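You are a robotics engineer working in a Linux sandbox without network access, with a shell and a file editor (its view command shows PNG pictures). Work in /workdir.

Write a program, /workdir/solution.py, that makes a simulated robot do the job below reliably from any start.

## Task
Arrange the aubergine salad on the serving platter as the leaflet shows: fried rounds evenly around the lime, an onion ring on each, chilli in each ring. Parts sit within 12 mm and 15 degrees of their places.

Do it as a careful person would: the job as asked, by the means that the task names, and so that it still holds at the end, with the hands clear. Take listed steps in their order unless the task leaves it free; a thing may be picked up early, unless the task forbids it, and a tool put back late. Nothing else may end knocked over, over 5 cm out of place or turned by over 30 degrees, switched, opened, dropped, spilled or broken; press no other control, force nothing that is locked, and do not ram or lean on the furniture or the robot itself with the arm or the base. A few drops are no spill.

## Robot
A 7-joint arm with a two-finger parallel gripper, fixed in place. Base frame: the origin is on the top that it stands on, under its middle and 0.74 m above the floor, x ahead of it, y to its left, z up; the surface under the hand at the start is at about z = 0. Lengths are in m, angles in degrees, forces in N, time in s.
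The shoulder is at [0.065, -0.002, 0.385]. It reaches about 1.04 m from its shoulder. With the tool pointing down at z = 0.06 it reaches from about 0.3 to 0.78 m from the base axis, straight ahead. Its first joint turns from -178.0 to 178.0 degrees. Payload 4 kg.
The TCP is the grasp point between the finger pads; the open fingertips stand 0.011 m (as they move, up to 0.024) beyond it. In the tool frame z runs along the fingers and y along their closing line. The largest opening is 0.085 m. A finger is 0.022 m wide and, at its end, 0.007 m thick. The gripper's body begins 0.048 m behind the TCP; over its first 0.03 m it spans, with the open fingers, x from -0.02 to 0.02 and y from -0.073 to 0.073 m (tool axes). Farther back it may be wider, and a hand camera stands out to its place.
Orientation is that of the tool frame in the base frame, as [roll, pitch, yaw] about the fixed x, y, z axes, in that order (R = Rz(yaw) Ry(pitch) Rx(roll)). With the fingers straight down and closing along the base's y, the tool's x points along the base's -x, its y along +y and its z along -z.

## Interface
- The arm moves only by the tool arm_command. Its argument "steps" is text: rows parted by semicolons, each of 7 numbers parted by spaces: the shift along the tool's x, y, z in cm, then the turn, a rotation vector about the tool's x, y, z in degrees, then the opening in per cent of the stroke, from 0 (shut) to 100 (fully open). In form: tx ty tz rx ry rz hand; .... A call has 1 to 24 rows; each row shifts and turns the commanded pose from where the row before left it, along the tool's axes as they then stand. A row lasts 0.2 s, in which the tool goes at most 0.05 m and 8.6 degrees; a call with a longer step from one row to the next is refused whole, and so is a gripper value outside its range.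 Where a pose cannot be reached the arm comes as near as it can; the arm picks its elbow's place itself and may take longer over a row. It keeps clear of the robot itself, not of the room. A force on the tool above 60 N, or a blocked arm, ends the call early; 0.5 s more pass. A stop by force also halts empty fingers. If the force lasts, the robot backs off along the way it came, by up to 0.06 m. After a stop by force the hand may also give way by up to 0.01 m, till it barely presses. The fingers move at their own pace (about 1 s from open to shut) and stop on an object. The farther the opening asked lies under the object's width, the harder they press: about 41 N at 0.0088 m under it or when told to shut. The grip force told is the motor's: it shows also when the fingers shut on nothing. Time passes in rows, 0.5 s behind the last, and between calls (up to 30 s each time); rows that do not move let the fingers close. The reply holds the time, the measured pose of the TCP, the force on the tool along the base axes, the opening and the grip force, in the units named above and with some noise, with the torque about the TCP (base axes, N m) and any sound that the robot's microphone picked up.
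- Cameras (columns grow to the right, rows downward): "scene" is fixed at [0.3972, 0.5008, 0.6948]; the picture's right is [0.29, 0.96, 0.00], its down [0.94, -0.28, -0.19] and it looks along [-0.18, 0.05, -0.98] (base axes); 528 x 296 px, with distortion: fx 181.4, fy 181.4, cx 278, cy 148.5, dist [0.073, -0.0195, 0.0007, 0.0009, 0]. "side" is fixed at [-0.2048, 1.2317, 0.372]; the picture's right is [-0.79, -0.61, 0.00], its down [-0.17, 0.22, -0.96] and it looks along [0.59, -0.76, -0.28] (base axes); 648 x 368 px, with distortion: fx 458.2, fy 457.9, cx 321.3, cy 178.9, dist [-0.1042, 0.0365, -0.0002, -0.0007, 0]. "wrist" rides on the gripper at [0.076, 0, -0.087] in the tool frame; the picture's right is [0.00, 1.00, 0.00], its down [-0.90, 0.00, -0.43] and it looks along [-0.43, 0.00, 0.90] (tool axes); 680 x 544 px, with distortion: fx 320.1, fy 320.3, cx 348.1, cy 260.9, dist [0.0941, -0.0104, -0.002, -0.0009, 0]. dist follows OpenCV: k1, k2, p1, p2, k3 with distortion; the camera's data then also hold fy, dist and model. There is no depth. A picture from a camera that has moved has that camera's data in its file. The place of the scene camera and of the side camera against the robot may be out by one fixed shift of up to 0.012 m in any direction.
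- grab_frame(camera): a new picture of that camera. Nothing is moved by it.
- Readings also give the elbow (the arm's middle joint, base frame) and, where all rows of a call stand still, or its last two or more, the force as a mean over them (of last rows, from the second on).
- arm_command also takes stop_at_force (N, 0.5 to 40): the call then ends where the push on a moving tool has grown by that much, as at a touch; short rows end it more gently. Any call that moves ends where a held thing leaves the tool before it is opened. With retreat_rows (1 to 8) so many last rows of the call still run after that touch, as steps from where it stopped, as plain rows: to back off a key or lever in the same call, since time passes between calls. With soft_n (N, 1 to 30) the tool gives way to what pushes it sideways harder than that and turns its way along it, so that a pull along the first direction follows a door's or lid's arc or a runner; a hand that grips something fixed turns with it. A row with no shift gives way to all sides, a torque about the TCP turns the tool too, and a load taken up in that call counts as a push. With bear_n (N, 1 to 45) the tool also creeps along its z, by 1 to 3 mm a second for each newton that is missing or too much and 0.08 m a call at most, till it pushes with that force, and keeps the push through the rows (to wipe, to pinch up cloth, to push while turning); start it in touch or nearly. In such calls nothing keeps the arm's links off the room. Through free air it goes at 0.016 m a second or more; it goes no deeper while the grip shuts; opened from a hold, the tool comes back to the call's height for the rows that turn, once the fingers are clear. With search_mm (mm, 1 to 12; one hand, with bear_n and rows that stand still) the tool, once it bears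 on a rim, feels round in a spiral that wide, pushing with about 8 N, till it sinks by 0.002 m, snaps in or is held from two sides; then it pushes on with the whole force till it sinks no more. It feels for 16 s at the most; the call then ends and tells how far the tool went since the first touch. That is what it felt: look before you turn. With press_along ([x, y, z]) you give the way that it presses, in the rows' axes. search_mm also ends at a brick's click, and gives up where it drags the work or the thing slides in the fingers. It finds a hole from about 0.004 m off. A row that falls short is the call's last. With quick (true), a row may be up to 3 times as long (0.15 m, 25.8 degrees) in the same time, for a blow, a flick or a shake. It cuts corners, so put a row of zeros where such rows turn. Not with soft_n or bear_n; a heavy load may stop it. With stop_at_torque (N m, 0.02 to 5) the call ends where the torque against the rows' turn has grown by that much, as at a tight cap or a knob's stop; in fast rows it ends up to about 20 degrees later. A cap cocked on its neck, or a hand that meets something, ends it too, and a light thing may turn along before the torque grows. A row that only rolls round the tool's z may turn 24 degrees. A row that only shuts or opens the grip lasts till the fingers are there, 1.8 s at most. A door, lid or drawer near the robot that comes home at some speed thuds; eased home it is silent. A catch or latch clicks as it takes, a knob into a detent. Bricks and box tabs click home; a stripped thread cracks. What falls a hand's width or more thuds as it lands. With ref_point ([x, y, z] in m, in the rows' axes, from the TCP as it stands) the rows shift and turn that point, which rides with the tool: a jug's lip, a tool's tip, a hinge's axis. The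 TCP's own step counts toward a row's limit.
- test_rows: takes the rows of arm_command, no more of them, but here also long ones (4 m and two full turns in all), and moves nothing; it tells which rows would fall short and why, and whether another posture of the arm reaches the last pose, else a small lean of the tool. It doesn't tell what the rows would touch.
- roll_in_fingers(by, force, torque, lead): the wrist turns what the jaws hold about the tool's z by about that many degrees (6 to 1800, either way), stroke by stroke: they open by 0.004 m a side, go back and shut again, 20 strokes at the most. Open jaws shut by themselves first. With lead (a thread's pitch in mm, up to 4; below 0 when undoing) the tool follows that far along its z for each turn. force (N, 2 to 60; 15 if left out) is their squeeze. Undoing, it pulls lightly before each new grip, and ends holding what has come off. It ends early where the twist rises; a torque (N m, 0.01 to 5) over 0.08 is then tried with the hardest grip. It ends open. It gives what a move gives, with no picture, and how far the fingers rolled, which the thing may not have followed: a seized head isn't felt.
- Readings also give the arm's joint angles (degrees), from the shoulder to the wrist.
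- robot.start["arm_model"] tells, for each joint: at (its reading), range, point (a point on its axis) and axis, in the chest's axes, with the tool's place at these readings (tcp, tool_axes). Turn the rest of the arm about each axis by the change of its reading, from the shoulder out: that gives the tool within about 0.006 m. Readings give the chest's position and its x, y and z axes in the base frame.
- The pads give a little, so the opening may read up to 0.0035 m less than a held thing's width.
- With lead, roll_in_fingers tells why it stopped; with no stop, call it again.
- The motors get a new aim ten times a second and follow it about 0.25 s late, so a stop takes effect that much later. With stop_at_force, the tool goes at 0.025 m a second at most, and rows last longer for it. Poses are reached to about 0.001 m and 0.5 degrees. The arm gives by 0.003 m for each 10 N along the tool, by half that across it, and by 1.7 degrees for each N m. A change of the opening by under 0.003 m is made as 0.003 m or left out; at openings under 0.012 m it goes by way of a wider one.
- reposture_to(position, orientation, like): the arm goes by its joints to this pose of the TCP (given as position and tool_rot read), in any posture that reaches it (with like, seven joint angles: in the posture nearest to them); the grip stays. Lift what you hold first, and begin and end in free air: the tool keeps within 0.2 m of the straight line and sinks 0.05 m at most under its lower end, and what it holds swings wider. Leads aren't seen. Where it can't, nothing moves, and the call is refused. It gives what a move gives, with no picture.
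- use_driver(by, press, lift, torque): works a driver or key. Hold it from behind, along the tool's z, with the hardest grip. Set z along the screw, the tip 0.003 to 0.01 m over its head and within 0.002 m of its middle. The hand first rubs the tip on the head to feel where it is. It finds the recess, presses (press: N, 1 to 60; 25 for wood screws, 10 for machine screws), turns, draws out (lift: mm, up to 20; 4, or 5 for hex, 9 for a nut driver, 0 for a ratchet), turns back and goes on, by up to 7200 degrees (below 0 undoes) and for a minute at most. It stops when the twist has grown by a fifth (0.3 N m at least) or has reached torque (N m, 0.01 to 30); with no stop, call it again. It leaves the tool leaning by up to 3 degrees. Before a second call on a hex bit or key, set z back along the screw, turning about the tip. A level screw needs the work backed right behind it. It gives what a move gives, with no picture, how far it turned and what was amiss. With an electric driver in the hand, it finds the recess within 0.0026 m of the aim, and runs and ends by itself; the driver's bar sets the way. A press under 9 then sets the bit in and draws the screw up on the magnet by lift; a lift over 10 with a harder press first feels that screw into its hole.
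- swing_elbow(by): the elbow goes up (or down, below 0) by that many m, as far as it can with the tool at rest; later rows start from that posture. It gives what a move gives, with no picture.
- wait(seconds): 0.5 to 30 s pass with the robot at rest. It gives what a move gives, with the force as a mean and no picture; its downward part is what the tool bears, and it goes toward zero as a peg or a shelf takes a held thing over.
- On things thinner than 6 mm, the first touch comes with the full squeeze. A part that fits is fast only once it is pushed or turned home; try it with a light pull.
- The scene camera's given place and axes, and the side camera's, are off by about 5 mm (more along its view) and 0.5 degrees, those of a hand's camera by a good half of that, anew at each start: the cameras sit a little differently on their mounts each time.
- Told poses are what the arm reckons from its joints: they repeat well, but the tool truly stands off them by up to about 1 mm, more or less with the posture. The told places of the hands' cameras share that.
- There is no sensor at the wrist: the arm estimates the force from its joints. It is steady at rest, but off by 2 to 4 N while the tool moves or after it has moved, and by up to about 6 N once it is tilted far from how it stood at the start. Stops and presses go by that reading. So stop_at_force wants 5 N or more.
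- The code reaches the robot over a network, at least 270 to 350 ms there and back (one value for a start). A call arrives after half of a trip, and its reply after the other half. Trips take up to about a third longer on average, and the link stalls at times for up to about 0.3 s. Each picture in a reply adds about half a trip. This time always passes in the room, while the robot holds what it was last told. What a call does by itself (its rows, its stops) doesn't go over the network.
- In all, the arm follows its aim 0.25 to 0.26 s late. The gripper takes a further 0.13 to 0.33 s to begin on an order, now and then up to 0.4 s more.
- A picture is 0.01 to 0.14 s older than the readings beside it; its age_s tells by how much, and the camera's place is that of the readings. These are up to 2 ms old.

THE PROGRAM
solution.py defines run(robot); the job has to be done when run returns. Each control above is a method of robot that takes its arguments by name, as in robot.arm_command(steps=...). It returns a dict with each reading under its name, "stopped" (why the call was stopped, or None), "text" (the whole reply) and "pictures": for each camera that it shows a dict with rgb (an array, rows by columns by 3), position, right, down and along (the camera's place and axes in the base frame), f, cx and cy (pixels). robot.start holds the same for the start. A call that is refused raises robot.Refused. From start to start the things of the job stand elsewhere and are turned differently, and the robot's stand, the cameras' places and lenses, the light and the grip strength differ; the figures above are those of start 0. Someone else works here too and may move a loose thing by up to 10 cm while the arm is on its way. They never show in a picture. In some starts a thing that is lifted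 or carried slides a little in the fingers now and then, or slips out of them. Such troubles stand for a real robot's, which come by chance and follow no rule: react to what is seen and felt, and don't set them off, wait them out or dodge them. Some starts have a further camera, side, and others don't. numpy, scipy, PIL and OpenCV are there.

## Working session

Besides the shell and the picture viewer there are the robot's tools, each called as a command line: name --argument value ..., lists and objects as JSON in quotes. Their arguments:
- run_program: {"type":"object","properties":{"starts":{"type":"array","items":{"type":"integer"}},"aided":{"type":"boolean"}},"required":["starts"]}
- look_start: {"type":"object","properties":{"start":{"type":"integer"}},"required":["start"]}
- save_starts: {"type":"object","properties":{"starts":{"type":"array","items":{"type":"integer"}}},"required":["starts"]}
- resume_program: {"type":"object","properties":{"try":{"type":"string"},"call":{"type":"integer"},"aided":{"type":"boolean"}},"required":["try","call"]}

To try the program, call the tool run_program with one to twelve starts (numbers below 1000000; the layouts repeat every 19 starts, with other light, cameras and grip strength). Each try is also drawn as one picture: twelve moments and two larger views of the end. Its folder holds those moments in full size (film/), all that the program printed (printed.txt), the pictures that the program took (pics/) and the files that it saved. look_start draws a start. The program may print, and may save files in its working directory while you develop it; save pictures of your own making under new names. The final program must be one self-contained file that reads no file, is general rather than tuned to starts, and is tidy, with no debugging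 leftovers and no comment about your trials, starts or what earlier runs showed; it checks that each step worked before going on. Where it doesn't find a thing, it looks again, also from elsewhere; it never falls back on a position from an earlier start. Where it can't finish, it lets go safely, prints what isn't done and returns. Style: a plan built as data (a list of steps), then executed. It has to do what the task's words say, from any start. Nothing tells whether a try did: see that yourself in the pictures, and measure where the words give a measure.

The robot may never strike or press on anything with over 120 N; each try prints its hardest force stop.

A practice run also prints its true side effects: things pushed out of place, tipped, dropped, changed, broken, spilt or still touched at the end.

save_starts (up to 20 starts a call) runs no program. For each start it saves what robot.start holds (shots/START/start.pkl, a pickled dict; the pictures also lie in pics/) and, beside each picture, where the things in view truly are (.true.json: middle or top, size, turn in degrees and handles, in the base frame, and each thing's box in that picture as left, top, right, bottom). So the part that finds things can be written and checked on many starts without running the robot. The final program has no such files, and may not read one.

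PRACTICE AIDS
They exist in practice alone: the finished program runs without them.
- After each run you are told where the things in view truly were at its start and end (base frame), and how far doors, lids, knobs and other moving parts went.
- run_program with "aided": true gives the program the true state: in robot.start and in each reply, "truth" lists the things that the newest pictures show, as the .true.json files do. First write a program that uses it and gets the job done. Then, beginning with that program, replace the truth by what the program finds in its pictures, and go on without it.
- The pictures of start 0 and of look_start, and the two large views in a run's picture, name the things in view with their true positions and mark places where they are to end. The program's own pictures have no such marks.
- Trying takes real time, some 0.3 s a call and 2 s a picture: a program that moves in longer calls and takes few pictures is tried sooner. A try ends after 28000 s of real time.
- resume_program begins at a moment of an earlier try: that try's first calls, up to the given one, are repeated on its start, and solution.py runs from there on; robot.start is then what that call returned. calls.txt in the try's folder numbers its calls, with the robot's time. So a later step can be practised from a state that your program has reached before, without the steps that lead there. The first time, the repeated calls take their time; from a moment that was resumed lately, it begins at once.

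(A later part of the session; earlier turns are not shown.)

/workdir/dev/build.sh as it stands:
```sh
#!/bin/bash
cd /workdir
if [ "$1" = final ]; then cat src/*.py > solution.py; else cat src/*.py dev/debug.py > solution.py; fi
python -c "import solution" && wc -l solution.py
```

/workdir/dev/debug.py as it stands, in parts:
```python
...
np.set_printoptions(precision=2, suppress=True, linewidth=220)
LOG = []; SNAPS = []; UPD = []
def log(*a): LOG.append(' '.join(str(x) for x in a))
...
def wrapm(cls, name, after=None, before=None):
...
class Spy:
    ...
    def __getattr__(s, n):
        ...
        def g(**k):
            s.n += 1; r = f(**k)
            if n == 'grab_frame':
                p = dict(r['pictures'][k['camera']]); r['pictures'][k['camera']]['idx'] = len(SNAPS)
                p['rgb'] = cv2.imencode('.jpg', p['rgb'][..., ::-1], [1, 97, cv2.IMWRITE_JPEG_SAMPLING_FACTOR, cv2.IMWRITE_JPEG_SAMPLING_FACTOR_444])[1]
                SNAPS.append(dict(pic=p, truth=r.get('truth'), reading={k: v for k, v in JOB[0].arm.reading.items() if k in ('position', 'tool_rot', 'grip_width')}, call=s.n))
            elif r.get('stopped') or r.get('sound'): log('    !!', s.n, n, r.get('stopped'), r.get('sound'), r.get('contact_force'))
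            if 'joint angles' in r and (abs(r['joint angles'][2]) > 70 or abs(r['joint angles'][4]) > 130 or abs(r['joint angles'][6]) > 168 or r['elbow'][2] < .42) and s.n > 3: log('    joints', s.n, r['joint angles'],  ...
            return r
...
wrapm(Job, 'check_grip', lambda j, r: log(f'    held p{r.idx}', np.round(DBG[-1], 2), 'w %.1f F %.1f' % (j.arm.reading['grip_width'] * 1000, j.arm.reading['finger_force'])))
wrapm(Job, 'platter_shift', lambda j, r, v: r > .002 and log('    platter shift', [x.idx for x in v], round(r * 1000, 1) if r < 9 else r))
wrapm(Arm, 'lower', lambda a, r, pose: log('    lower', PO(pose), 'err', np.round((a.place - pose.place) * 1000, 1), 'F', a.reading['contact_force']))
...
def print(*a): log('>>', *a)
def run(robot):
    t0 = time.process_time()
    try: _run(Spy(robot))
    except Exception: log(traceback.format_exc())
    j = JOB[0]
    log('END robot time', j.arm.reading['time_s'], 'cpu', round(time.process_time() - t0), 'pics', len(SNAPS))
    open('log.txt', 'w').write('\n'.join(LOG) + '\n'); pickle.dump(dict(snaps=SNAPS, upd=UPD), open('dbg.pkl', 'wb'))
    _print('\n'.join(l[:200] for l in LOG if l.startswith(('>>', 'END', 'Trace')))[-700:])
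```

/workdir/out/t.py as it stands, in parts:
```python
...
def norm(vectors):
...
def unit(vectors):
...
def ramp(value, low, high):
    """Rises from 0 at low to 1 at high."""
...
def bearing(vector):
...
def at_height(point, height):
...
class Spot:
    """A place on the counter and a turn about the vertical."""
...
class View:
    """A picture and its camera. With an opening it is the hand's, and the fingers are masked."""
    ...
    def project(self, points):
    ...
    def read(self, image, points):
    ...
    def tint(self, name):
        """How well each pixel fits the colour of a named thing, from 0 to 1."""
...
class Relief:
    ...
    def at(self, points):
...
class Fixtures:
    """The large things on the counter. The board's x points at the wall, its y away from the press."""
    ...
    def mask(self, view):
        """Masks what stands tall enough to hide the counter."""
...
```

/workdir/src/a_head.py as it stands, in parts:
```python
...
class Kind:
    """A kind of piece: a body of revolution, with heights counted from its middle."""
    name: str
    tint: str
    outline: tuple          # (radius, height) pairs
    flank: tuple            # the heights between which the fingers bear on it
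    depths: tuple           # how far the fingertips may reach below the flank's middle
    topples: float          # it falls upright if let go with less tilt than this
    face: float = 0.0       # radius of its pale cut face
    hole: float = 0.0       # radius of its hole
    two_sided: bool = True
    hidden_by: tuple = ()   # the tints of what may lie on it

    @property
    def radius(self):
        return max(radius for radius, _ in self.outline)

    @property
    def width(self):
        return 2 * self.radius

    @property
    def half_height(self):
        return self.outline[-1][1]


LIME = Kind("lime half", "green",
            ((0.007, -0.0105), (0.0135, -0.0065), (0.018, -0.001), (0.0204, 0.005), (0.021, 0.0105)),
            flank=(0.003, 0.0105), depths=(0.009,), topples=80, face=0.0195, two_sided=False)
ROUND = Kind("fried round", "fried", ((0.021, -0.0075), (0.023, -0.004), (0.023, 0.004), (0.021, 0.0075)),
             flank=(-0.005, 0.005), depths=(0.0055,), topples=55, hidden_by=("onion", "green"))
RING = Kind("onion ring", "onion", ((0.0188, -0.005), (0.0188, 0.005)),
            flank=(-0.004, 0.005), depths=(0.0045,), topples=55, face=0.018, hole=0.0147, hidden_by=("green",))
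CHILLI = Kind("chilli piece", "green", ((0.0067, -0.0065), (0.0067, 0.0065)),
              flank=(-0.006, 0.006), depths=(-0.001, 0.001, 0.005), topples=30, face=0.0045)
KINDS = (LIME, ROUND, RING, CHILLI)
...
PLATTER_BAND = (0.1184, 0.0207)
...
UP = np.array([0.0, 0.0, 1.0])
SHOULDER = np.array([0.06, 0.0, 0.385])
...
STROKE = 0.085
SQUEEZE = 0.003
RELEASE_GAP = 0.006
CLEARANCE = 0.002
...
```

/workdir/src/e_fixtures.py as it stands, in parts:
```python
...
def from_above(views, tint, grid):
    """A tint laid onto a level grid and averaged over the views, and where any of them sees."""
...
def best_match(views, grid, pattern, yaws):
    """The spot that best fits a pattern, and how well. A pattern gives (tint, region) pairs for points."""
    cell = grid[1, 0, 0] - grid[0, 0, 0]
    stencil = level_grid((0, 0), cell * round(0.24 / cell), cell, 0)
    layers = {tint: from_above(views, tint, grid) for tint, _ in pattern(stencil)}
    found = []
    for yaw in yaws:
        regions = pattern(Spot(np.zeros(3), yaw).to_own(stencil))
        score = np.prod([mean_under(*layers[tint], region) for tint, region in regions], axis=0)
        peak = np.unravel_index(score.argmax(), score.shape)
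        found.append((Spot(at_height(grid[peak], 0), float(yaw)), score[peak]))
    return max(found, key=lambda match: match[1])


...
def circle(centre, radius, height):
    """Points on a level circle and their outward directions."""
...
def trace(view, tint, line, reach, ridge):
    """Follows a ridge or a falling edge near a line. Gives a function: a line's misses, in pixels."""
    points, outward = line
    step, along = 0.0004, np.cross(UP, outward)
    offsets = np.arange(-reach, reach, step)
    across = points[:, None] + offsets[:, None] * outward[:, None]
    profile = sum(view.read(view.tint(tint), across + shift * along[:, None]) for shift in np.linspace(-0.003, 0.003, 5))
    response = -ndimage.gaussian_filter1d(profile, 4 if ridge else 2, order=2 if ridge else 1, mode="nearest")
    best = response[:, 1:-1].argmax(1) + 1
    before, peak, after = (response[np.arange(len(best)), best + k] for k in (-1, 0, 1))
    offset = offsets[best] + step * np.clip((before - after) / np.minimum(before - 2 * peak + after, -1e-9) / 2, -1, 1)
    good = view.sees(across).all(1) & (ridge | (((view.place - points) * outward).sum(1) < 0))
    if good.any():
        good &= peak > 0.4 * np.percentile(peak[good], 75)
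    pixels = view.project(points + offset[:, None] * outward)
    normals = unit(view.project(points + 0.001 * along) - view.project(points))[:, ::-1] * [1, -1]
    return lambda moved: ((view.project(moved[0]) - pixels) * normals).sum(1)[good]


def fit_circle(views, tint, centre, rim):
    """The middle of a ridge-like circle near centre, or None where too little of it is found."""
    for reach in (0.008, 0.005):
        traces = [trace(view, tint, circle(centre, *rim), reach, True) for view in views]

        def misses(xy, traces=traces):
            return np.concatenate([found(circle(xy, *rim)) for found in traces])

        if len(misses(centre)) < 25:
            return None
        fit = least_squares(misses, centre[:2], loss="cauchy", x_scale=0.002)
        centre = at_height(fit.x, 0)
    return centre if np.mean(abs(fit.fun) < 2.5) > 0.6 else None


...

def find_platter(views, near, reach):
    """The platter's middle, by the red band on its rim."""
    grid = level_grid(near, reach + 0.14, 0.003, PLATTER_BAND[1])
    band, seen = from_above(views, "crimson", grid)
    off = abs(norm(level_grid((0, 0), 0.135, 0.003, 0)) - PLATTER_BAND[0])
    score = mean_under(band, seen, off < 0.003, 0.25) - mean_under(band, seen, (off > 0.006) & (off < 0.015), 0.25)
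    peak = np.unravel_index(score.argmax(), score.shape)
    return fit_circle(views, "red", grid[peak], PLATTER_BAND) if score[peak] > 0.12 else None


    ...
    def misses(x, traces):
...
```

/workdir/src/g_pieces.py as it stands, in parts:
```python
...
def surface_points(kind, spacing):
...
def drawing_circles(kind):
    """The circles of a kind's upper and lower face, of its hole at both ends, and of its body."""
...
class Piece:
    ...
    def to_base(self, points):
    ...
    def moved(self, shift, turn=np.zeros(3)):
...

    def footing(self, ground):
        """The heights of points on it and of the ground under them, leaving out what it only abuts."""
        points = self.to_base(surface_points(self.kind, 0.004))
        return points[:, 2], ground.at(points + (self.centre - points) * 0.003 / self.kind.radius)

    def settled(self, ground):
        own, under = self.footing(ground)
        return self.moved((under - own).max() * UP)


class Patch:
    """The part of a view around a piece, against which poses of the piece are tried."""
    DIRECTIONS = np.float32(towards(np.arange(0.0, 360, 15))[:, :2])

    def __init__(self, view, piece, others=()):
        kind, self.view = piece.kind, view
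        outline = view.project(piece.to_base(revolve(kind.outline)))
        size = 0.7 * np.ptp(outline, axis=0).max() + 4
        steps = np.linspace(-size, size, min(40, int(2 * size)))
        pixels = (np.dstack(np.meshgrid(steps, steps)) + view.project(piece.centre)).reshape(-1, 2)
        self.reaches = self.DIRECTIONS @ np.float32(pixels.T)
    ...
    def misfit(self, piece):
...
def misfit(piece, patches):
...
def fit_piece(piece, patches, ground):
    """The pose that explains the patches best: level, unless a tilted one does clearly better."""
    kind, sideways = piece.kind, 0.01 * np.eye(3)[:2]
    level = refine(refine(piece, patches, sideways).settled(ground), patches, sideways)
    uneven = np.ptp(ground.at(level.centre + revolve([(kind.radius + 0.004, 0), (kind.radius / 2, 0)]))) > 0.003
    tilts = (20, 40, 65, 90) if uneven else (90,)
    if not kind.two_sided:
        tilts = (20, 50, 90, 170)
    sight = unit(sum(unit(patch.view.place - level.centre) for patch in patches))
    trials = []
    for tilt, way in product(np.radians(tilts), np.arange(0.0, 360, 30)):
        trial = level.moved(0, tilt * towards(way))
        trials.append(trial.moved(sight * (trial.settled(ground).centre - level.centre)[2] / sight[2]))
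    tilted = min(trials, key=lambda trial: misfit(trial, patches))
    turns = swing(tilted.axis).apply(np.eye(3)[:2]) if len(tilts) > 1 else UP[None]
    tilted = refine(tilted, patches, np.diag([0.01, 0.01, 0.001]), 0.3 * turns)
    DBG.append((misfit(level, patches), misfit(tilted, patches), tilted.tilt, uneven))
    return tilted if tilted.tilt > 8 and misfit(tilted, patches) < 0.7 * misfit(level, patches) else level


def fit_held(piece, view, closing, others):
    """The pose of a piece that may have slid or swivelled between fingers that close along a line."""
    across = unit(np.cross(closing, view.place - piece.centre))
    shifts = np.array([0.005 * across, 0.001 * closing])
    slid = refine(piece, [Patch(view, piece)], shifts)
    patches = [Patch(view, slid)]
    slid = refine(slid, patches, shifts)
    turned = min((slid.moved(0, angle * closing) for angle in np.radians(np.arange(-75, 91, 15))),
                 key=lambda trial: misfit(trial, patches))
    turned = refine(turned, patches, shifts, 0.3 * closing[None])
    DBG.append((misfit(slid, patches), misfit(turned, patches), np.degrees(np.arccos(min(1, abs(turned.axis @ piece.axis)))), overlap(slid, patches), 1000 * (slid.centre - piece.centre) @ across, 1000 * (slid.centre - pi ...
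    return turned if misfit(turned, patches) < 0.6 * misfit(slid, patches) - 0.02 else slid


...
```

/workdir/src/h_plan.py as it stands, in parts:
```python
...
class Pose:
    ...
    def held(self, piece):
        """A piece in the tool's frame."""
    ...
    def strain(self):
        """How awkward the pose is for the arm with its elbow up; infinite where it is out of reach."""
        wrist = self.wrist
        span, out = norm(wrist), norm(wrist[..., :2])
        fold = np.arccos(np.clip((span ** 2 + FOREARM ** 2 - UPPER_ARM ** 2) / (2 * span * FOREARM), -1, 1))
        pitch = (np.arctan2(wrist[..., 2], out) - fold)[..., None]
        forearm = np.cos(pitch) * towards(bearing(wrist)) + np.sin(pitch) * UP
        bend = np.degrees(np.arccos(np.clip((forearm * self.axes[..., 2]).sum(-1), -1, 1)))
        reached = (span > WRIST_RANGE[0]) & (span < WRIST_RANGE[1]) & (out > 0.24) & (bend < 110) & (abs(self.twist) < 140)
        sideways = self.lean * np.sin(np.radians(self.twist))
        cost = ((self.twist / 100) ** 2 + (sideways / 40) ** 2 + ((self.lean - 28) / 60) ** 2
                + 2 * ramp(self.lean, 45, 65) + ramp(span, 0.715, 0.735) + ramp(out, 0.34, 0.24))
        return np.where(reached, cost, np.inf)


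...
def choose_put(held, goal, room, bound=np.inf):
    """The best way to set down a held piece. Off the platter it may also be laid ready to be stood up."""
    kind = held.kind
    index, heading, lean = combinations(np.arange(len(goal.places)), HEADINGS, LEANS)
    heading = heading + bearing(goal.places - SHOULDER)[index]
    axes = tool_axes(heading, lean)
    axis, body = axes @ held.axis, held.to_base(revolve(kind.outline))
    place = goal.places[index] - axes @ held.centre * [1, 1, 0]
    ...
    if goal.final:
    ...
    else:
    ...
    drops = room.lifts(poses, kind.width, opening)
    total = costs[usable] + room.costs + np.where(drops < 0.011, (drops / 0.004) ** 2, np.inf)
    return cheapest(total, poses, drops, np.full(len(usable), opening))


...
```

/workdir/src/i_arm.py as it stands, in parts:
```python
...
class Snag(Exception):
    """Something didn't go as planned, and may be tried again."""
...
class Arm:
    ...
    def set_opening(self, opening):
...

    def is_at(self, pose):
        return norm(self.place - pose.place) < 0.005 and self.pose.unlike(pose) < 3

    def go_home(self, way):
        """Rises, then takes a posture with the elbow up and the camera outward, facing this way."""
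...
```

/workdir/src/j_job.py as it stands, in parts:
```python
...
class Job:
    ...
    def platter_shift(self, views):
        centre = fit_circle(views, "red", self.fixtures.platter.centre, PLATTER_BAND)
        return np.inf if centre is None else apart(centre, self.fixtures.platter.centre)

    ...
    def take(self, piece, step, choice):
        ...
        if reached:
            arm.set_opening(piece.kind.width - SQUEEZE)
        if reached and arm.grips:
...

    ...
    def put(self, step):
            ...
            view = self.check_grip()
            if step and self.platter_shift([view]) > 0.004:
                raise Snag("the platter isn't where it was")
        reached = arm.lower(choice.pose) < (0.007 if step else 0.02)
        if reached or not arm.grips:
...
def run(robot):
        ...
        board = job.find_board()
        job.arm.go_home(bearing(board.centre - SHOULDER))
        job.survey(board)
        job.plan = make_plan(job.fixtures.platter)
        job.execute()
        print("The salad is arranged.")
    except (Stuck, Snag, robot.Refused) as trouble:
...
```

```bash
cd /workdir; cut -c1-200 runs/008_start0/log.txt; ls runs/008_start0; du -sh runs/008_start0; df -h /workdir | tail -1
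```

```text
SURVEY u0 pics..7 [1, 5, 5, 5] platter r 0.779 ['fried[-162, 111, 14]t12']
[18 t39] lime half in the middle: lime[202, -32, 10]t0 direct cost 1.5 lean 30 tw 14 z 33.6
    lower lean 25 tw 13 z 33.7 err [ 0.2 -0.2  0.2] F [-0.3, -1.0, 0.0]
    held p10 [ 0.04  0.04  6.37  0.92  0.33 -0.14] w 40.7 F 4.3
    held p11 [0.04 0.03 2.92 0.93 0.04 0.39] w 40.7 F 4.1
    lower lean 25 tw -0 z 41.0 err [ 0.2 -0.3  0.1] F [-1.5, 0.0, 0.6]
[37 t92] fried round at 162 degrees: fried[-41, 11, 20]t0 direct cost 1.5 lean 30 tw 0 z 38.8
    u3 [14, 15] gone fried[-118, 19, 20]t0 new fried[-117, 18, 26]t22[ 0.02  0.01 22.01][0.93]
    lower lean 25 tw 0 z 40.9 err [0.5 0.5 0.9] F [-0.4, -0.1, 0.2]
    held p16 [ 0.02  0.02  0.26  0.93  0.27 -0.47] w 44.7 F 4.6
    held p17 [ 0.01  0.01 34.18  0.94  0.43  0.13] w 44.7 F 5.2
    lower lean 25 tw 0 z 36.6 err [0.2 0.3 0.3] F [-1.6, -1.0, 0.7]
[56 t130] fried round at 90 degrees: fried[-90, 94, 20]t0 direct cost 2.3 lean 15 tw 0 z 38.4
    u5 [20, 21] gone fried[-162, 111, 14]t12 fried[-117, 18, 26]t22 new fried[-118, 18, 20]t0[ 0.02  0.02 35.07][0.92 0.93] fried[-164, 113, 8]t0[ 0.04  0.03 13.92][0.88 0.9 ]
    lower lean 15 tw 0 z 38.4 err [ 0.7 -1.1  0. ] F [-0.8, -0.6, 0.5]
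    held p22 [0.11 0.11 4.05 0.84 0.63 0.1 ] w 44.7 F 5.8
    held p23 [0.03 0.02 8.81 0.9  0.77 0.19] w 44.7 F 4.8
    lower lean 20 tw -23 z 37.3 err [-0.1 -0.7  0.3] F [0.0, -0.7, 0.6]
    u6 [24, 25] gone fried[46, 290, 19]t5 new fried[47, 293, 14]t0[ 0.05  0.27 90.  ][0.89 0.89]
[75 t168] fried round at 234 degrees: fried[-118, 18, 20]t0 direct cost 2.4 lean 20 tw 0 z 38.7
    u7 [26, 27] gone fried[-164, 113, 8]t0 new fried[-162, 111, 14]t23[ 0.07  0.03 22.55][0.92 0.9 ]
    lower lean 20 tw 0 z 38.7 err [ 0.1  0.2 -0.5] F [-0.3, -0.5, -0.6]
    held p28 [ 0.02  0.01 13.09  0.93  0.58 -0.46] w 45.1 F 5.8
    held p29 [ 0.03  0.01 16.43  0.92  0.13  0.62] w 45.1 F 5.4
    lower lean 20 tw 34 z 34.5 err [-0.2  0.4  0.2] F [-0.2, -0.4, -0.8]
    u8 [30, 31] gone fried[-59, 317, 16]t0 new fried[-59, 318, 14]t0[ 0.04  0.04 16.93][0.91 0.9 ]
[94 t206] fried round at 18 degrees: fried[-170, -163, 8]t0 direct cost 2.4 lean 5 tw 11 z 26.1
    lower lean 0 tw 10 z 25.1 err [0.  0.3 0.5] F [0.7, -0.8, 0.1]
    held p34 [ 0.03  0.02  9.06  0.9  -0.22 -0.33] w 45.6 F 6.6
    held p35 [0.05 0.04 4.18 0.87 0.28 0.05] w 45.6 F 6.5
    lower lean 5 tw 10 z 35.6 err [-0.1 -0.1 -0.8] F [0.9, -0.4, 0.7]
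[113 t248] fried round at 306 degrees: fried[-162, 111, 14]t23 direct cost 3.1 lean 30 tw -76 z 33.6
    lower lean 30 tw -72 z 33.7 err [ 0.   0.7 -0.3] F [0.2, -1.5, 0.7]
    held p40 [ 0.02  0.02  1.49  0.92 -0.41 -0.13] w 46.0 F 8.8
    held p41 [ 0.15  0.15 11.26  0.8   0.31  0.4 ] w 46.0 F 9.3
    platter shift [41] inf
>> Trying again: the platter isn't where it was.
    held p42 [ 0.03  0.03  5.55  0.92 -0.81  0.26] w 46.0 F 9.2
    lower lean 15 tw -0 z 41.2 err [0.5 0.9 1.5] F [-0.4, -1.3, 4.1]
[138 t295] fried round at 306 degrees: fried[-90, 21, 22]t1 direct cost 1.7 lean 30 tw 0 z 41.6
    lower lean 30 tw 0 z 38.8 err [-0.  -0.2  0.1] F [-0.6, -1.2, -0.4]
    held p49 [ 0.02  0.02 17.35  0.93  0.74  0.21] w 45.6 F 7.5
    held p50 [ 0.1   0.1   0.28  0.86  0.16 -0.12] w 45.6 F 6.8
    lower lean 30 tw -25 z 35.5 err [ 0.4 -0.  -0.2] F [-0.2, -1.3, -0.7]
[157 t332] onion ring at 162 degrees: onion[105, 33, 17]t0 direct cost 1.8 lean 30 tw 0 z 39.9
    lower lean 30 tw 0 z 39.9 err [ 0.2 -0.6  0. ] F [-0.7, -0.5, 0.4]
    held p55 [ 0.25  0.23  5.69  0.66  0.42 -0.77] w 36.7 F 7.0
    held p56 [ 0.39  0.39  0.05  0.63 -0.3   0.07] w 36.7 F 7.3
    lower lean 30 tw 0 z 50.4 err [ 0.4 -0.2  0.4] F [-0.2, -0.9, -0.3]
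    u17 [57, 58] gone fried[3, 344, 14]t0 onion[4, 342, 27]t0 new fried[3, 342, 20]t31[ 0.03  0.02 30.65][0.88 0.84]
    u18 [59, 60] gone new fried[-71, 197, 44]t68[ 0.19  0.04 68.29][0.54]
    joints 191 [49.3, 68.8, -72.3, 44.2, 51.7, 70.9, 26.9] [0.322, 0.2902, 0.543]
SURVEY u19 pics..68 [1, 5, 5, 5] platter r 0.779 []
[196 t413] onion ring at 90 degrees: onion[35, 33, 17]t0 direct cost 1.9 lean 30 tw 0 z 39.9
    joints 197 [33.6, 60.2, -40.5, 133.6, 147.8, 49.8, -132.0] [0.366, 0.1948, 0.597]
    joints 199 [33.6, 60.2, -40.5, 133.5, 147.8, 49.8, -132.0] [0.366, 0.1948, 0.597]
    joints 200 [41.0, 57.2, -31.7, 114.5, 131.8, 28.2, -118.9] [0.33, 0.2259, 0.6162]
    joints 202 [39.7, 63.5, -33.4, 114.1, 136.9, 33.5, -120.7] [0.3531, 0.2347, 0.5759]
    lower lean 30 tw 0 z 39.9 err [ 0.  -1.1 -0.1] F [-0.7, -1.1, 0.8]
    joints 203 [40.2, 63.1, -32.9, 113.7, 135.7, 32.6, -120.0] [0.35, 0.2359, 0.579]
    joints 204 [40.3, 57.6, -32.5, 115.1, 132.4, 29.1, -119.1] [0.3339, 0.2239, 0.613]
    held p71 [ 0.2   0.19  4.7   0.68  0.27 -0.6 ] w 36.7 F 6.2
    held p72 [ 0.31  0.3   3.16  0.65 -0.58  0.66] w 36.7 F 5.5
    platter shift [72] inf
>> Trying again: the platter isn't where it was.
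    joints 208 [47.8, 58.4, -37.7, 125.4, 138.7, 38.2, -124.1] [0.3039, 0.259, 0.6089]
    held p73 [ 0.24  0.22  5.49  0.64  0.27 -0.06] w 36.7 F 5.3
    joints 210 [47.7, 65.1, -37.9, 124.3, 142.6, 43.1, -125.5] [0.3202, 0.2772, 0.5662]
    lower lean 30 tw 0 z 41.0 err [-0.2 -0.1 -0.6] F [-1.2, -0.3, 0.3]
    joints 211 [47.7, 65.1, -37.9, 124.3, 142.6, 43.1, -125.5] [0.3202, 0.2772, 0.5662]
    joints 212 [48.4, 58.4, -37.9, 125.2, 137.7, 38.8, -123.6] [0.302, 0.262, 0.6091]
    joints 213 [48.2, 69.0, -36.5, 96.3, 144.8, 33.4, -120.0] [0.326, 0.2879, 0.539]
    joints 214 [48.2, 69.1, -36.5, 96.4, 144.9, 33.5, -120.0] [0.326, 0.2879, 0.539]
    u21 [74, 75] gone fried[3, 343, 14]t0 onion[4, 343, 26]t0 new fried[3, 341, 20]t34[ 0.04  0.02 33.58][0.87 0.86]
SURVEY u23 pics..85 [1, 5, 5, 5] platter r 0.779 []
[237 t512] onion ring at 90 degrees: onion[-91, 22, 17]t0 direct cost 1.9 lean 30 tw 0 z 39.9
    lower lean 30 tw 0 z 39.9 err [-0.1 -0.1  0.7] F [-1.3, -0.1, 0.3]
    held p88 [0.23 0.2  6.43 0.66 0.43 0.04] w 36.3 F 5.6
    held p89 [ 0.46  0.45  3.66  0.57 -0.09 -0.24] w 36.3 F 5.1
    lower lean 30 tw 0 z 50.6 err [ 0.2 -0.1 -0.4] F [-0.7, -1.1, 0.5]
[256 t563] onion ring at 234 degrees: onion[26, -34, 17]t0 direct cost 1.9 lean 30 tw 0 z 39.9
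    lower lean 30 tw 0 z 39.9 err [-0.8 -0.6 -0.6] F [-0.5, 0.1, 0.7]
    held p94 [ 0.19  0.17  5.26  0.7  -0.37 -0.26] w 36.7 F 4.5
    held p95 [0.31 0.3  3.44 0.66 0.15 0.16] w 36.7 F 4.9
    lower lean 30 tw 12 z 49.2 err [ 0.2  0.3 -0.3] F [-1.5, -0.6, 0.0]
[275 t602] onion ring at 18 degrees: onion[109, -98, 17]t0 direct cost 2.0 lean 10 tw 0 z 39.1
    lower lean 10 tw 0 z 39.1 err [-0.4 -0.2  0.4] F [0.0, -0.3, 0.1]
    held p100 [ 0.35  0.33  3.16  0.58  0.28 -0.39] w 36.7 F 8.3
    held p101 [ 0.47  0.47  0.42  0.53 -0.52  0.13] w 36.7 F 8.3
    lower lean 10 tw 11 z 49.8 err [0.6 0.2 0.3] F [-0.5, -0.7, 0.6]
[294 t643] onion ring at 306 degrees: onion[42, -119, 17]t0 direct cost 2.1 lean 5 tw 11 z 38.9
    lower lean 5 tw 11 z 38.9 err [-0.1  0.5  1. ] F [-0.5, 0.0, 0.7]
    held p106 [ 0.19  0.19  0.39  0.68  0.2  -0.59] w 36.7 F 7.8
    held p107 [ 0.75  0.75  0.24  0.41 -0.42  0.12] w 36.7 F 8.5
    lower lean 5 tw 0 z 50.1 err [0.1 0.2 0.1] F [0.2, 0.3, 0.2]
[313 t686] chilli piece at 162 degrees: chilli[-194, 45, 6]t0 direct cost 6.5 lean 30 tw 0 z 29.3
    lower lean 30 tw 0 z 29.3 err [-0.5 -0.1  0.7] F [-1.3, -0.8, 1.6]
    held p112 [ 0.17  0.16  3.42  0.69 -0.03  0.26] w 13.2 F 8.1
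    held p113 [0.26 0.22 5.95 0.59 0.49 0.54] w 13.2 F 8.3
    lower lean 30 tw -0 z 60.3 err [-0.7 -0.4  0.3] F [-2.0, -0.9, 0.3]
    u33 [114, 115] gone chilli[3, 343, 37]t0 new chilli[2, 344, 27]t0[ 0.13  0.38 90.  ][0.84 0.78]
[332 t733] chilli piece at 90 degrees: chilli[-37, -48, 19]t0 direct cost 6.6 lean 20 tw 0 z 41.4
    lower lean 20 tw 0 z 41.4 err [ 0.3  0.2 -0.5] F [-0.9, -1.2, 0.5]
    held p118 [ 0.26  0.18 72.95  0.56  0.35  0.52] w 12.8 F 8.0
    held p119 [ 0.24  0.17 73.32  0.57  0.22  0.94] w 12.8 F 8.2
    lower lean 20 tw -0 z 60.4 err [ 0.5 -0.1  0.5] F [-0.7, 0.1, 0.3]
    u35 [120, 121] gone chilli[47, 292, 39]t0 new chilli[45, 294, 27]t0[ 0.09  0.43 90.  ][0.87 0.82]
[351 t778] chilli piece at 234 degrees: chilli[-21, -104, 19]t0 direct cost 6.9 lean 15 tw 0 z 41.2
    lower lean 15 tw 0 z 41.2 err [-0.1  0.4 -0.3] F [-0.1, -1.6, 0.7]
    held p124 [ 0.25  0.19 86.82  0.59  0.18  1.25] w 13.2 F 8.0
    held p125 [ 0.23  0.17 72.29  0.58 -0.34  1.01] w 13.2 F 8.0
    lower lean 15 tw -0 z 60.2 err [ 0.  -0.6 -0.3] F [-0.9, 0.1, 0.4]
    u37 [126, 127] gone chilli[-59, 317, 37]t0 new chilli[-59, 319, 27]t0[ 0.31  0.63 90.  ][0.56 0.78]
[370 t823] chilli piece at 18 degrees: chilli[-172, -82, 6]t0 direct cost 6.9 lean 5 tw -33 z 28.0
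    lower lean 10 tw -35 z 28.7 err [ 0.1 -0.3 -0.6] F [-0.5, -0.3, 0.0]
    held p130 [ 0.08  0.08  1.27  0.8  -0.08 -0.34] w 13.2 F 7.9
    held p131 [ 0.17  0.15 58.16  0.66  0.04  1.22] w 13.2 F 7.5
    lower lean 5 tw -0 z 59.0 err [0.1 0.4 0.6] F [0.0, -1.3, 1.7]
    u39 [132, 133] gone chilli[12, 235, 37]t5 new chilli[10, 233, 27]t0[0.09 0.06 5.87][0.85 0.86]
[389 t868] chilli piece at 306 degrees: chilli[-24, -168, 6]t0 direct cost 7.0 lean 5 tw -11 z 28.0
    lower lean 5 tw -11 z 28.0 err [0.3 0.1 0.3] F [-0.3, -1.5, -0.1]
    held p136 [ 0.15  0.13 29.15  0.71 -0.08 -0.16] w 13.2 F 7.7
    held p137 [ 0.17  0.14 74.62  0.66  0.2   1.5 ] w 13.2 F 7.5
    lower lean 5 tw -0 z 59.0 err [ 0.4 -0.4  0.6] F [0.2, -0.1, -0.4]
    u41 [138, 139] gone chilli[-53, 251, 38]t0 new chilli[-55, 252, 27]t0[ 0.15  0.54 90.  ][0.79 0.78]
>> The salad is arranged.
END robot time 912.4 cpu 158 pics 140
calls.txt
dbg.pkl
film
film.png
log.txt
pics
printed.txt
solution.py
113M	runs/008_start0
/dev/vda        252G  2.0G   80G   3% /
```

View /workdir/runs/008_start0/film.png

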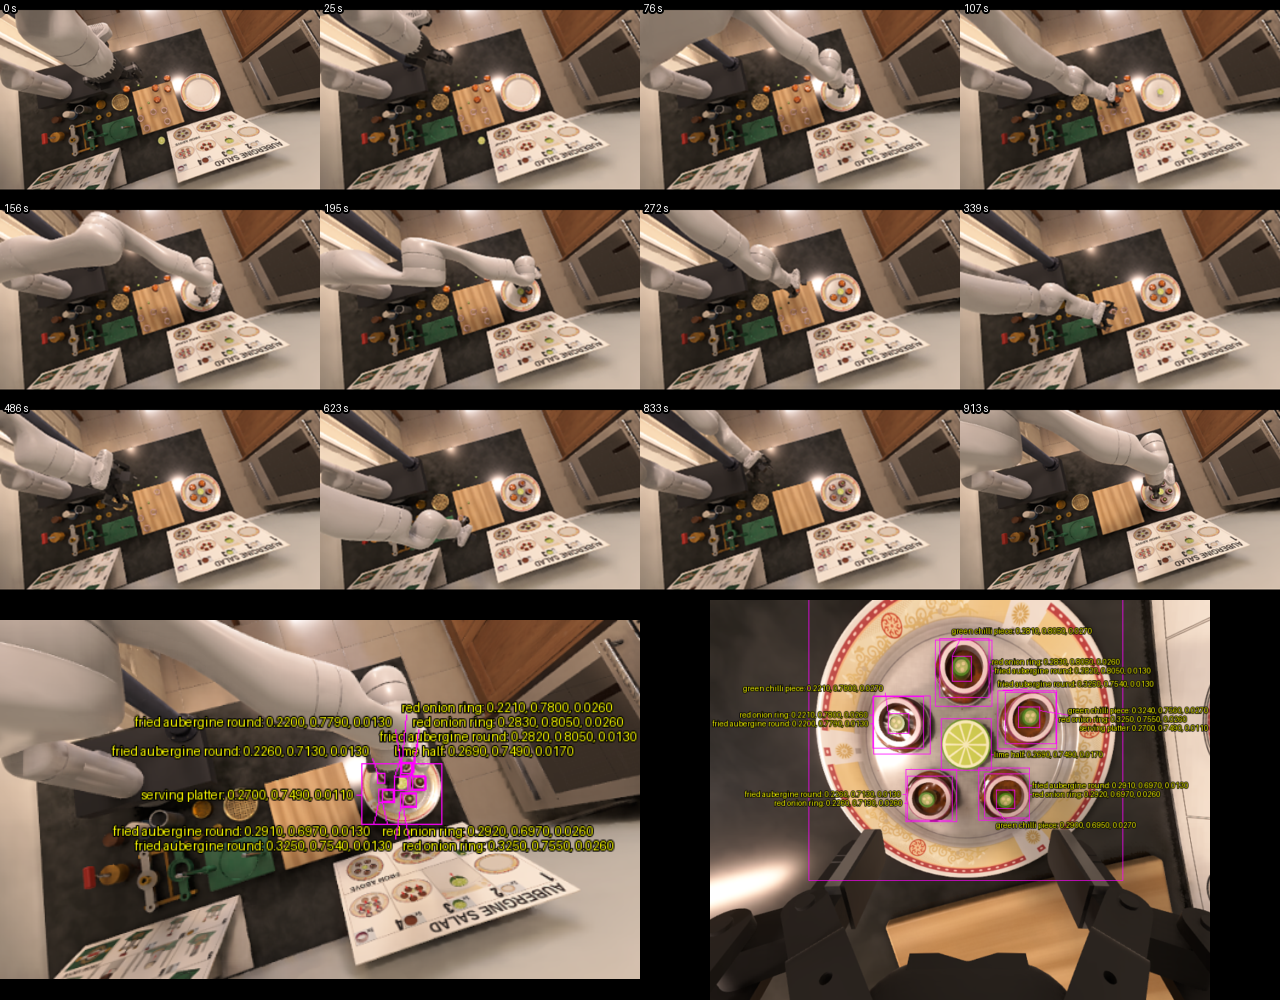

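```bash
cd /workdir && wc -l src/*.py | tail -12 && cat > dev/replay.py <<'E'

import pickle,time,glob,sys,os
np.set_printoptions(precision=2,suppress=True,linewidth=200)
def kind_of(t):
    return {'lime half':LIME,'fried aubergine round':ROUND,'red onion ring':RING,'green chilli piece':CHILLI}.get(t['name'])
class Run:
    def __init__(s,d):
        s.name=d;D=pickle.load(open(f'runs/{d}/dbg.pkl','rb'));s.snaps=D['snaps'];s.upd=D['upd'];s.held=D.get('held',[])
    def state(s,i):
        u=[u for u in s.upd if u['views'][0]<=i] or s.upd[:1]
        return u[-1]
    def fix(s,u):
        sp=lambda x:x and Spot(*x);f=u['fix']
        return Fixtures(*map(sp,f[:4]),[sp(l) for l in f[4]])
    def pic(s,i):
        p=dict(s.snaps[i]['pic']);p['rgb']=cv2.imdecode(p['rgb'],1)[...,::-1];return p
    def view(s,i):
        u=s.state(i);v=View(s.pic(i),s.snaps[i]['reading']['grip_width'],u['mount'],u['gains']);s.fix(u).mask(v);return v
    def pieces(s,u): return [Piece(KINDS[k],c,a) for k,c,a in u['pieces']]
    def truth(s,ids): return list({tuple(t['centre']):t for i in ids for t in s.snaps[i]['truth'] or [] if kind_of(t)}.values())
    def show(s,i,pieces=(),tint=None):
        v=s.view(i);im=np.ascontiguousarray(np.uint8(np.clip(v.rgb*v.gains,0,1)*255)[...,::-1])
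        if tint: im=np.ascontiguousarray(np.uint8(np.dstack([v.tint(t) for t in tint])*255))
        im[cv2.morphologyEx(v.clear,cv2.MORPH_GRADIENT,np.ones((2,2)))>0]=(255,255,0)
        for p in pieces:
            for c in v.project(p.to_base(drawing_circles(p.kind)))[[4,-1]]: cv2.polylines(im,[np.int32(c*8)],True,(255,0,0),1,cv2.LINE_AA,3)
        cv2.putText(im,f'{s.name} {i}',(5,20),0,.6,(0,255,255),2);return im
def sheet(ims,n=3,f='out/a.png',k=1):
    ims=list(ims)
    while len(ims)%n: ims.append(ims[0]*0)
    cv2.imwrite(f,cv2.resize(np.vstack([np.hstack(ims[i:i+n]) for i in range(0,len(ims),n)]),None,fx=k,fy=k,interpolation=cv2.INTER_AREA))
E
cat > dev/t.sh <<'E'
#!/bin/bash
cd /workdir; f=out/t_$$.py; (cat src/*.py dev/replay.py; cat) > $f; OMP_NUM_THREADS=1 python -u $f; rm $f
E
chmod +x dev/t.sh; dev/t.sh <<'E'
R=Run('008_start0')
sheet([R.show(41),R.show(72),R.show(119),R.show(119,tint=('green face','green','onion')),R.show(138,R.pieces(R.upd[-1])),R.show(138,tint=('onion','green','fried'))],k=.9)
E
```

```text
  108 src/a_head.py
   81 src/b_geom.py
   49 src/c_hand.py
  116 src/d_view.py
  183 src/e_fixtures.py
   82 src/f_relief.py
  191 src/g_pieces.py
  261 src/h_plan.py
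   85 src/i_arm.py
  334 src/j_job.py
 1490 total
```

View /workdir/out/a.png

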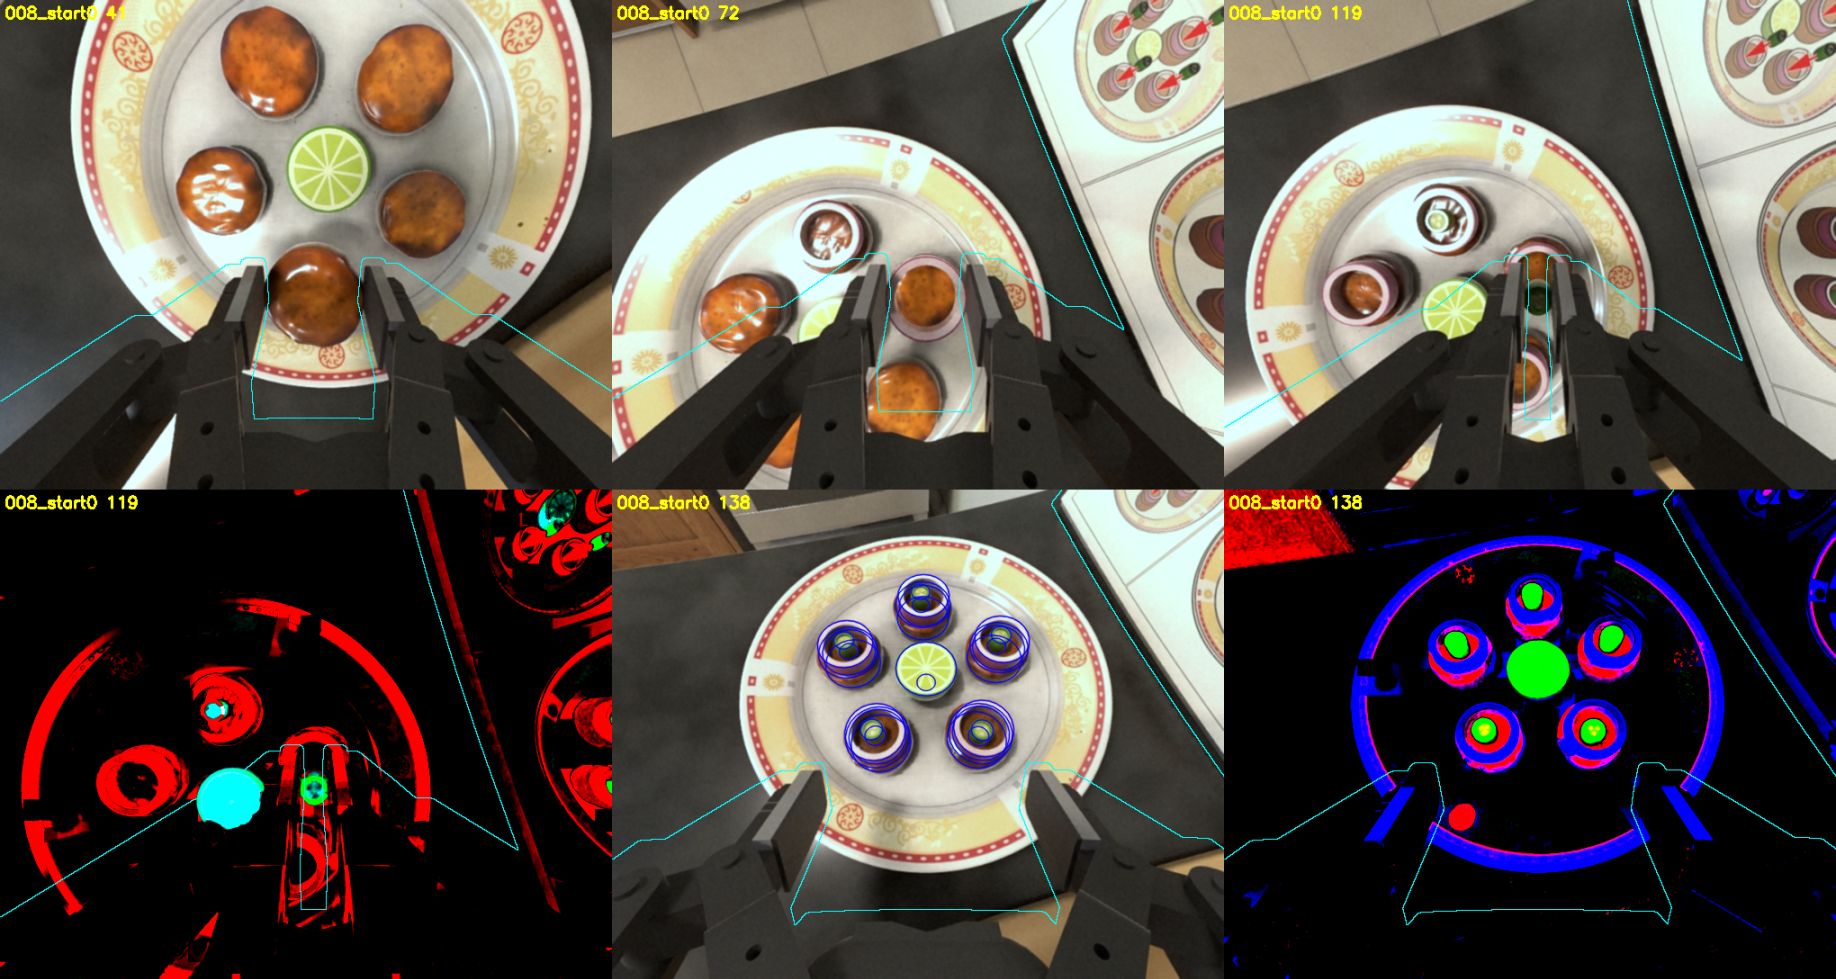

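```bash
cd /workdir && python - <<'E'
s=open('src/e_fixtures.py').read()
s=s.replace("a line's misses, in pixels.","a line's misses, in mm.")
s=s.replace('''    return lambda moved:''','''    normals /= np.maximum(norm(view.project(points + 0.001 * along) - view.project(points)), 1e-6)[:, None]
    return lambda moved:''')
a=s.index('    normals = unit(');b=s.index('    return lambda moved')
s=s[:a]+'''    tangents = view.project(points + 0.001 * along) - view.project(points)
    normals = tangents[:, ::-1] * [1, -1] / (norm(tangents)[:, None] ** 2 + 1e-9)
'''+s[b:]
s=s.replace('''        fit = least_squares(misses, centre[:2], loss="cauchy", x_scale=0.002)
        centre = at_height(fit.x, 0)
    return centre if np.mean(abs(fit.fun) < 2.5) > 0.6 else None
''','''        centre = at_height(least_squares(misses, centre[:2], loss="cauchy", f_scale=2, x_scale=0.002).x, 0)
    return centre
''')
s=s.replace('''def find_platter(views, near, reach):
    """The platter's middle, by the red band on its rim."""
''','''def refind_platter(views, near):
    """The platter's middle, by the red band on its rim, if it is within a few millimetres of near."""
    centre = fit_circle(views, "red", near, PLATTER_BAND)
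    if centre is None:
        return None
    band, seen = from_above(views, "crimson", circle(centre, *PLATTER_BAND)[0])
    return centre if band.sum() > 0.25 * seen.sum() else None


def find_platter(views, near, reach):
''')
s=s.replace('''    peak = np.unravel_index(score.argmax(), score.shape)
    return fit_circle(views, "red", grid[peak], PLATTER_BAND) if score[peak] > 0.12 else None''','''    return refind_platter(views, grid[np.unravel_index(score.argmax(), score.shape)])''')
open('src/e_fixtures.py','w').write(s)
s=open('src/j_job.py').read()
s=s.replace('fit_circle(views, "red", self.fixtures.platter.centre, PLATTER_BAND)','refind_platter(views, self.fixtures.platter.centre)')
s=s.replace('arm.set_opening(piece.kind.width - SQUEEZE)','arm.grip(piece.kind.width - piece.kind.squeeze)')
s=s.replace('''        print("The salad is arranged.")''','''        job.arm.go_home(bearing(board.centre - SHOULDER))
        print("The salad is arranged.")''')
open('src/j_job.py','w').write(s)
s=open('src/i_arm.py').read()
s=s.replace('''    def is_at(''','''    def grip(self, opening):
        """Shuts to an opening, and little by little more until the pads bear. Small changes go by way of a wider one."""
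        self.set_opening(opening)
        for tighter in (0.0011, 0.0022):
            if self.reading["finger_force"] < 2.8:
                self.set_opening(opening + 0.004)
                self.set_opening(opening - tighter)

    def is_at(''')
open('src/i_arm.py','w').write(s)
s=open('src/a_head.py').read()
s=s.replace('SQUEEZE = 0.003\n','')
s=s.replace('''    face: float = 0.0  ''','''    squeeze: float = 0.003  # how far under its width the fingers shut at first
    face: float = 0.0  ''')
s=s.replace('topples=55, hidden_by=("onion"','topples=55, squeeze=0.0016, hidden_by=("onion"').replace('topples=55, face=0.018, hole=0.0147, hidden_by','topples=55, squeeze=0.0026, face=0.018, hole=0.0147,\n            hidden_by')
s=s.replace('depths=(-0.001, 0.001, 0.005), topples=30,','depths=(0.0, 0.002, 0.005), topples=30, squeeze=0.0025,')
open('src/a_head.py','w').write(s)
s=open('src/h_plan.py').read()
s=s.replace('''        sideways = self.lean''','''        backward = ramp(self.lean * np.cos(np.radians(self.twist)) - 90 - np.degrees(pitch[..., 0]), -15, 15)
        sideways = self.lean''').replace('+ ramp(out, 0.34, 0.24))','+ ramp(out, 0.34, 0.24) + backward)')
s=s.replace('(drops / 0.004) ** 2','(drops / 0.0035) ** 2')
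open('src/h_plan.py','w').write(s)
s=open('src/g_pieces.py').read()
a=s.index('    def footing');b=s.index('class Patch')
s=s[:a]+'''    def settled(self, ground):
        """The piece, lowered or raised till it rests on the ground. What it only abuts doesn't count."""
        points = self.to_base(surface_points(self.kind, 0.004))
        under = ground.at(points + (self.centre - points) * 0.003 / self.kind.radius)
        return self.moved((under - points[:, 2]).max() * UP)

    def propped(self, ground):
        """Whether there is something under its raised side."""
        points = self.to_base(surface_points(self.kind, 0.004))
        raised = points[(points - self.centre) @ unit(self.axis * [1, 1, 0]) < 0]
        under = ground.at(raised + (raised - self.centre) * 0.003 / self.kind.radius)
        return np.any((under > raised[:, 2] - 0.004) & (under > points[:, 2].min() + 0.002))


'''+s[b:]
s=s.replace('''    return tilted if tilted.tilt > 8 and misfit(tilted, patches) < 0.7 * misfit(level, patches) else level''','''    doubt = 0 if tilted.tilt > 80 or tilted.propped(ground) else 0.08
    return tilted if tilted.tilt > 8 and misfit(tilted, patches) + doubt < 0.7 * misfit(level, patches) else level''')
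s=s.replace('< 0.6 * misfit(slid, patches) - 0.02 else','< 0.5 * misfit(slid, patches) - 0.03 else')
open('src/g_pieces.py','w').write(s)
s=open('dev/debug.py').read()
s=s.replace("abs(r['joint angles'][2]) > 70 or abs(r['joint angles'][4]) > 130","abs(r['joint angles'][2]) > 100 or abs(r['joint angles'][4]) > 168")
s=s.replace("LOG = []; SNAPS = []; UPD = []","LOG = []; SNAPS = []; UPD = []; HELD = []").replace("upd=UPD)","upd=UPD, held=HELD)")
s=s.replace("wrapm(Job, 'platter_shift'","wrapm(Job, 'check_grip', None, lambda j: j.held and j.arm.grips and HELD.append((len(SNAPS), KINDS.index(j.held.kind), j.held.centre, j.held.axis)))\nwrapm(Job, 'platter_shift'")
open('dev/debug.py','w').write(s)
E
dev/t.sh <<'E'
R=Run('008_start0');pl=R.fix(R.upd[0]).platter.centre
for i in (11,17,23,29,35,41,50,56,72,89,95,101,107,113,119,125,131,137,138):
    v=R.view(i);c=refind_platter([v],pl);band, seen = from_above([v], "crimson", circle(pl, *PLATTER_BAND)[0])
    o=[refind_platter([v],pl+d) for d in ([.02,0,0],[0,.03,0],[-.05,.05,0])]
    print(i,None if c is None else (c-pl)[:2]*1000,round(band.sum()/seen.sum(),2),seen.sum(),[None if c is None else np.round((c-pl)[:2]*1000) for c in o])
E
dev/build.sh
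```

```text
11 [0.66 0.14] 0.75 70.0 [None, None, None]
17 [0.91 0.15] 0.76 48.0 [None, None, None]
23 [0.71 0.63] 0.57 58.0 [None, None, None]
29 [1.06 0.8 ] 0.74 56.0 [None, None, None]
35 [ 0.44 -1.31] 0.91 47.0 [None, None, None]
41 [ 0.51 -0.58] 0.71 63.0 [None, None, None]
50 [1.33 0.05] 0.92 79.0 [None, None, None]
56 [0.49 0.42] 0.83 48.0 [None, None, None]
72 None 0.37 60.0 [None, None, None]
89 [0.72 1.24] 0.41 61.0 [None, None, None]
95 [1.12 1.29] 0.91 53.0 [None, None, None]
101 [ 0.47 -0.38] 0.68 64.0 [None, None, None]
107 [-0.24 -0.04] 0.82 52.0 [None, None, None]
113 [0.85 0.95] 0.92 53.0 [None, None, None]
119 [0.3  0.76] 0.66 68.0 [None, array([0., 5.]), None]
125 [1.12 0.87] 0.84 70.0 [None, None, None]
131 [ 0.52 -0.73] 0.81 54.0 [None, None, None]
137 [ 0.05 -0.59] 0.79 55.0 [None, None, None]
138 [0.11 0.33] 0.9 104.0 [array([2., 0.]), None, None]
1580 solution.py
```

```bash
cd /workdir && python - <<'E'
s=open('src/e_fixtures.py').read()
s=s.replace("if len(misses(centre)) < 25:","if len(misses(centre)) < 12:")
open('src/e_fixtures.py','w').write(s)
s=open('src/j_job.py').read()
s=s.replace('''> 0.004:
                raise Snag("the platter isn't''','''> 0.004:
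                self.failures.append(choice.pose)
                raise Snag("the platter isn't''')
open('src/j_job.py','w').write(s)
E
dev/build.sh
```

```text
1581 solution.py
```

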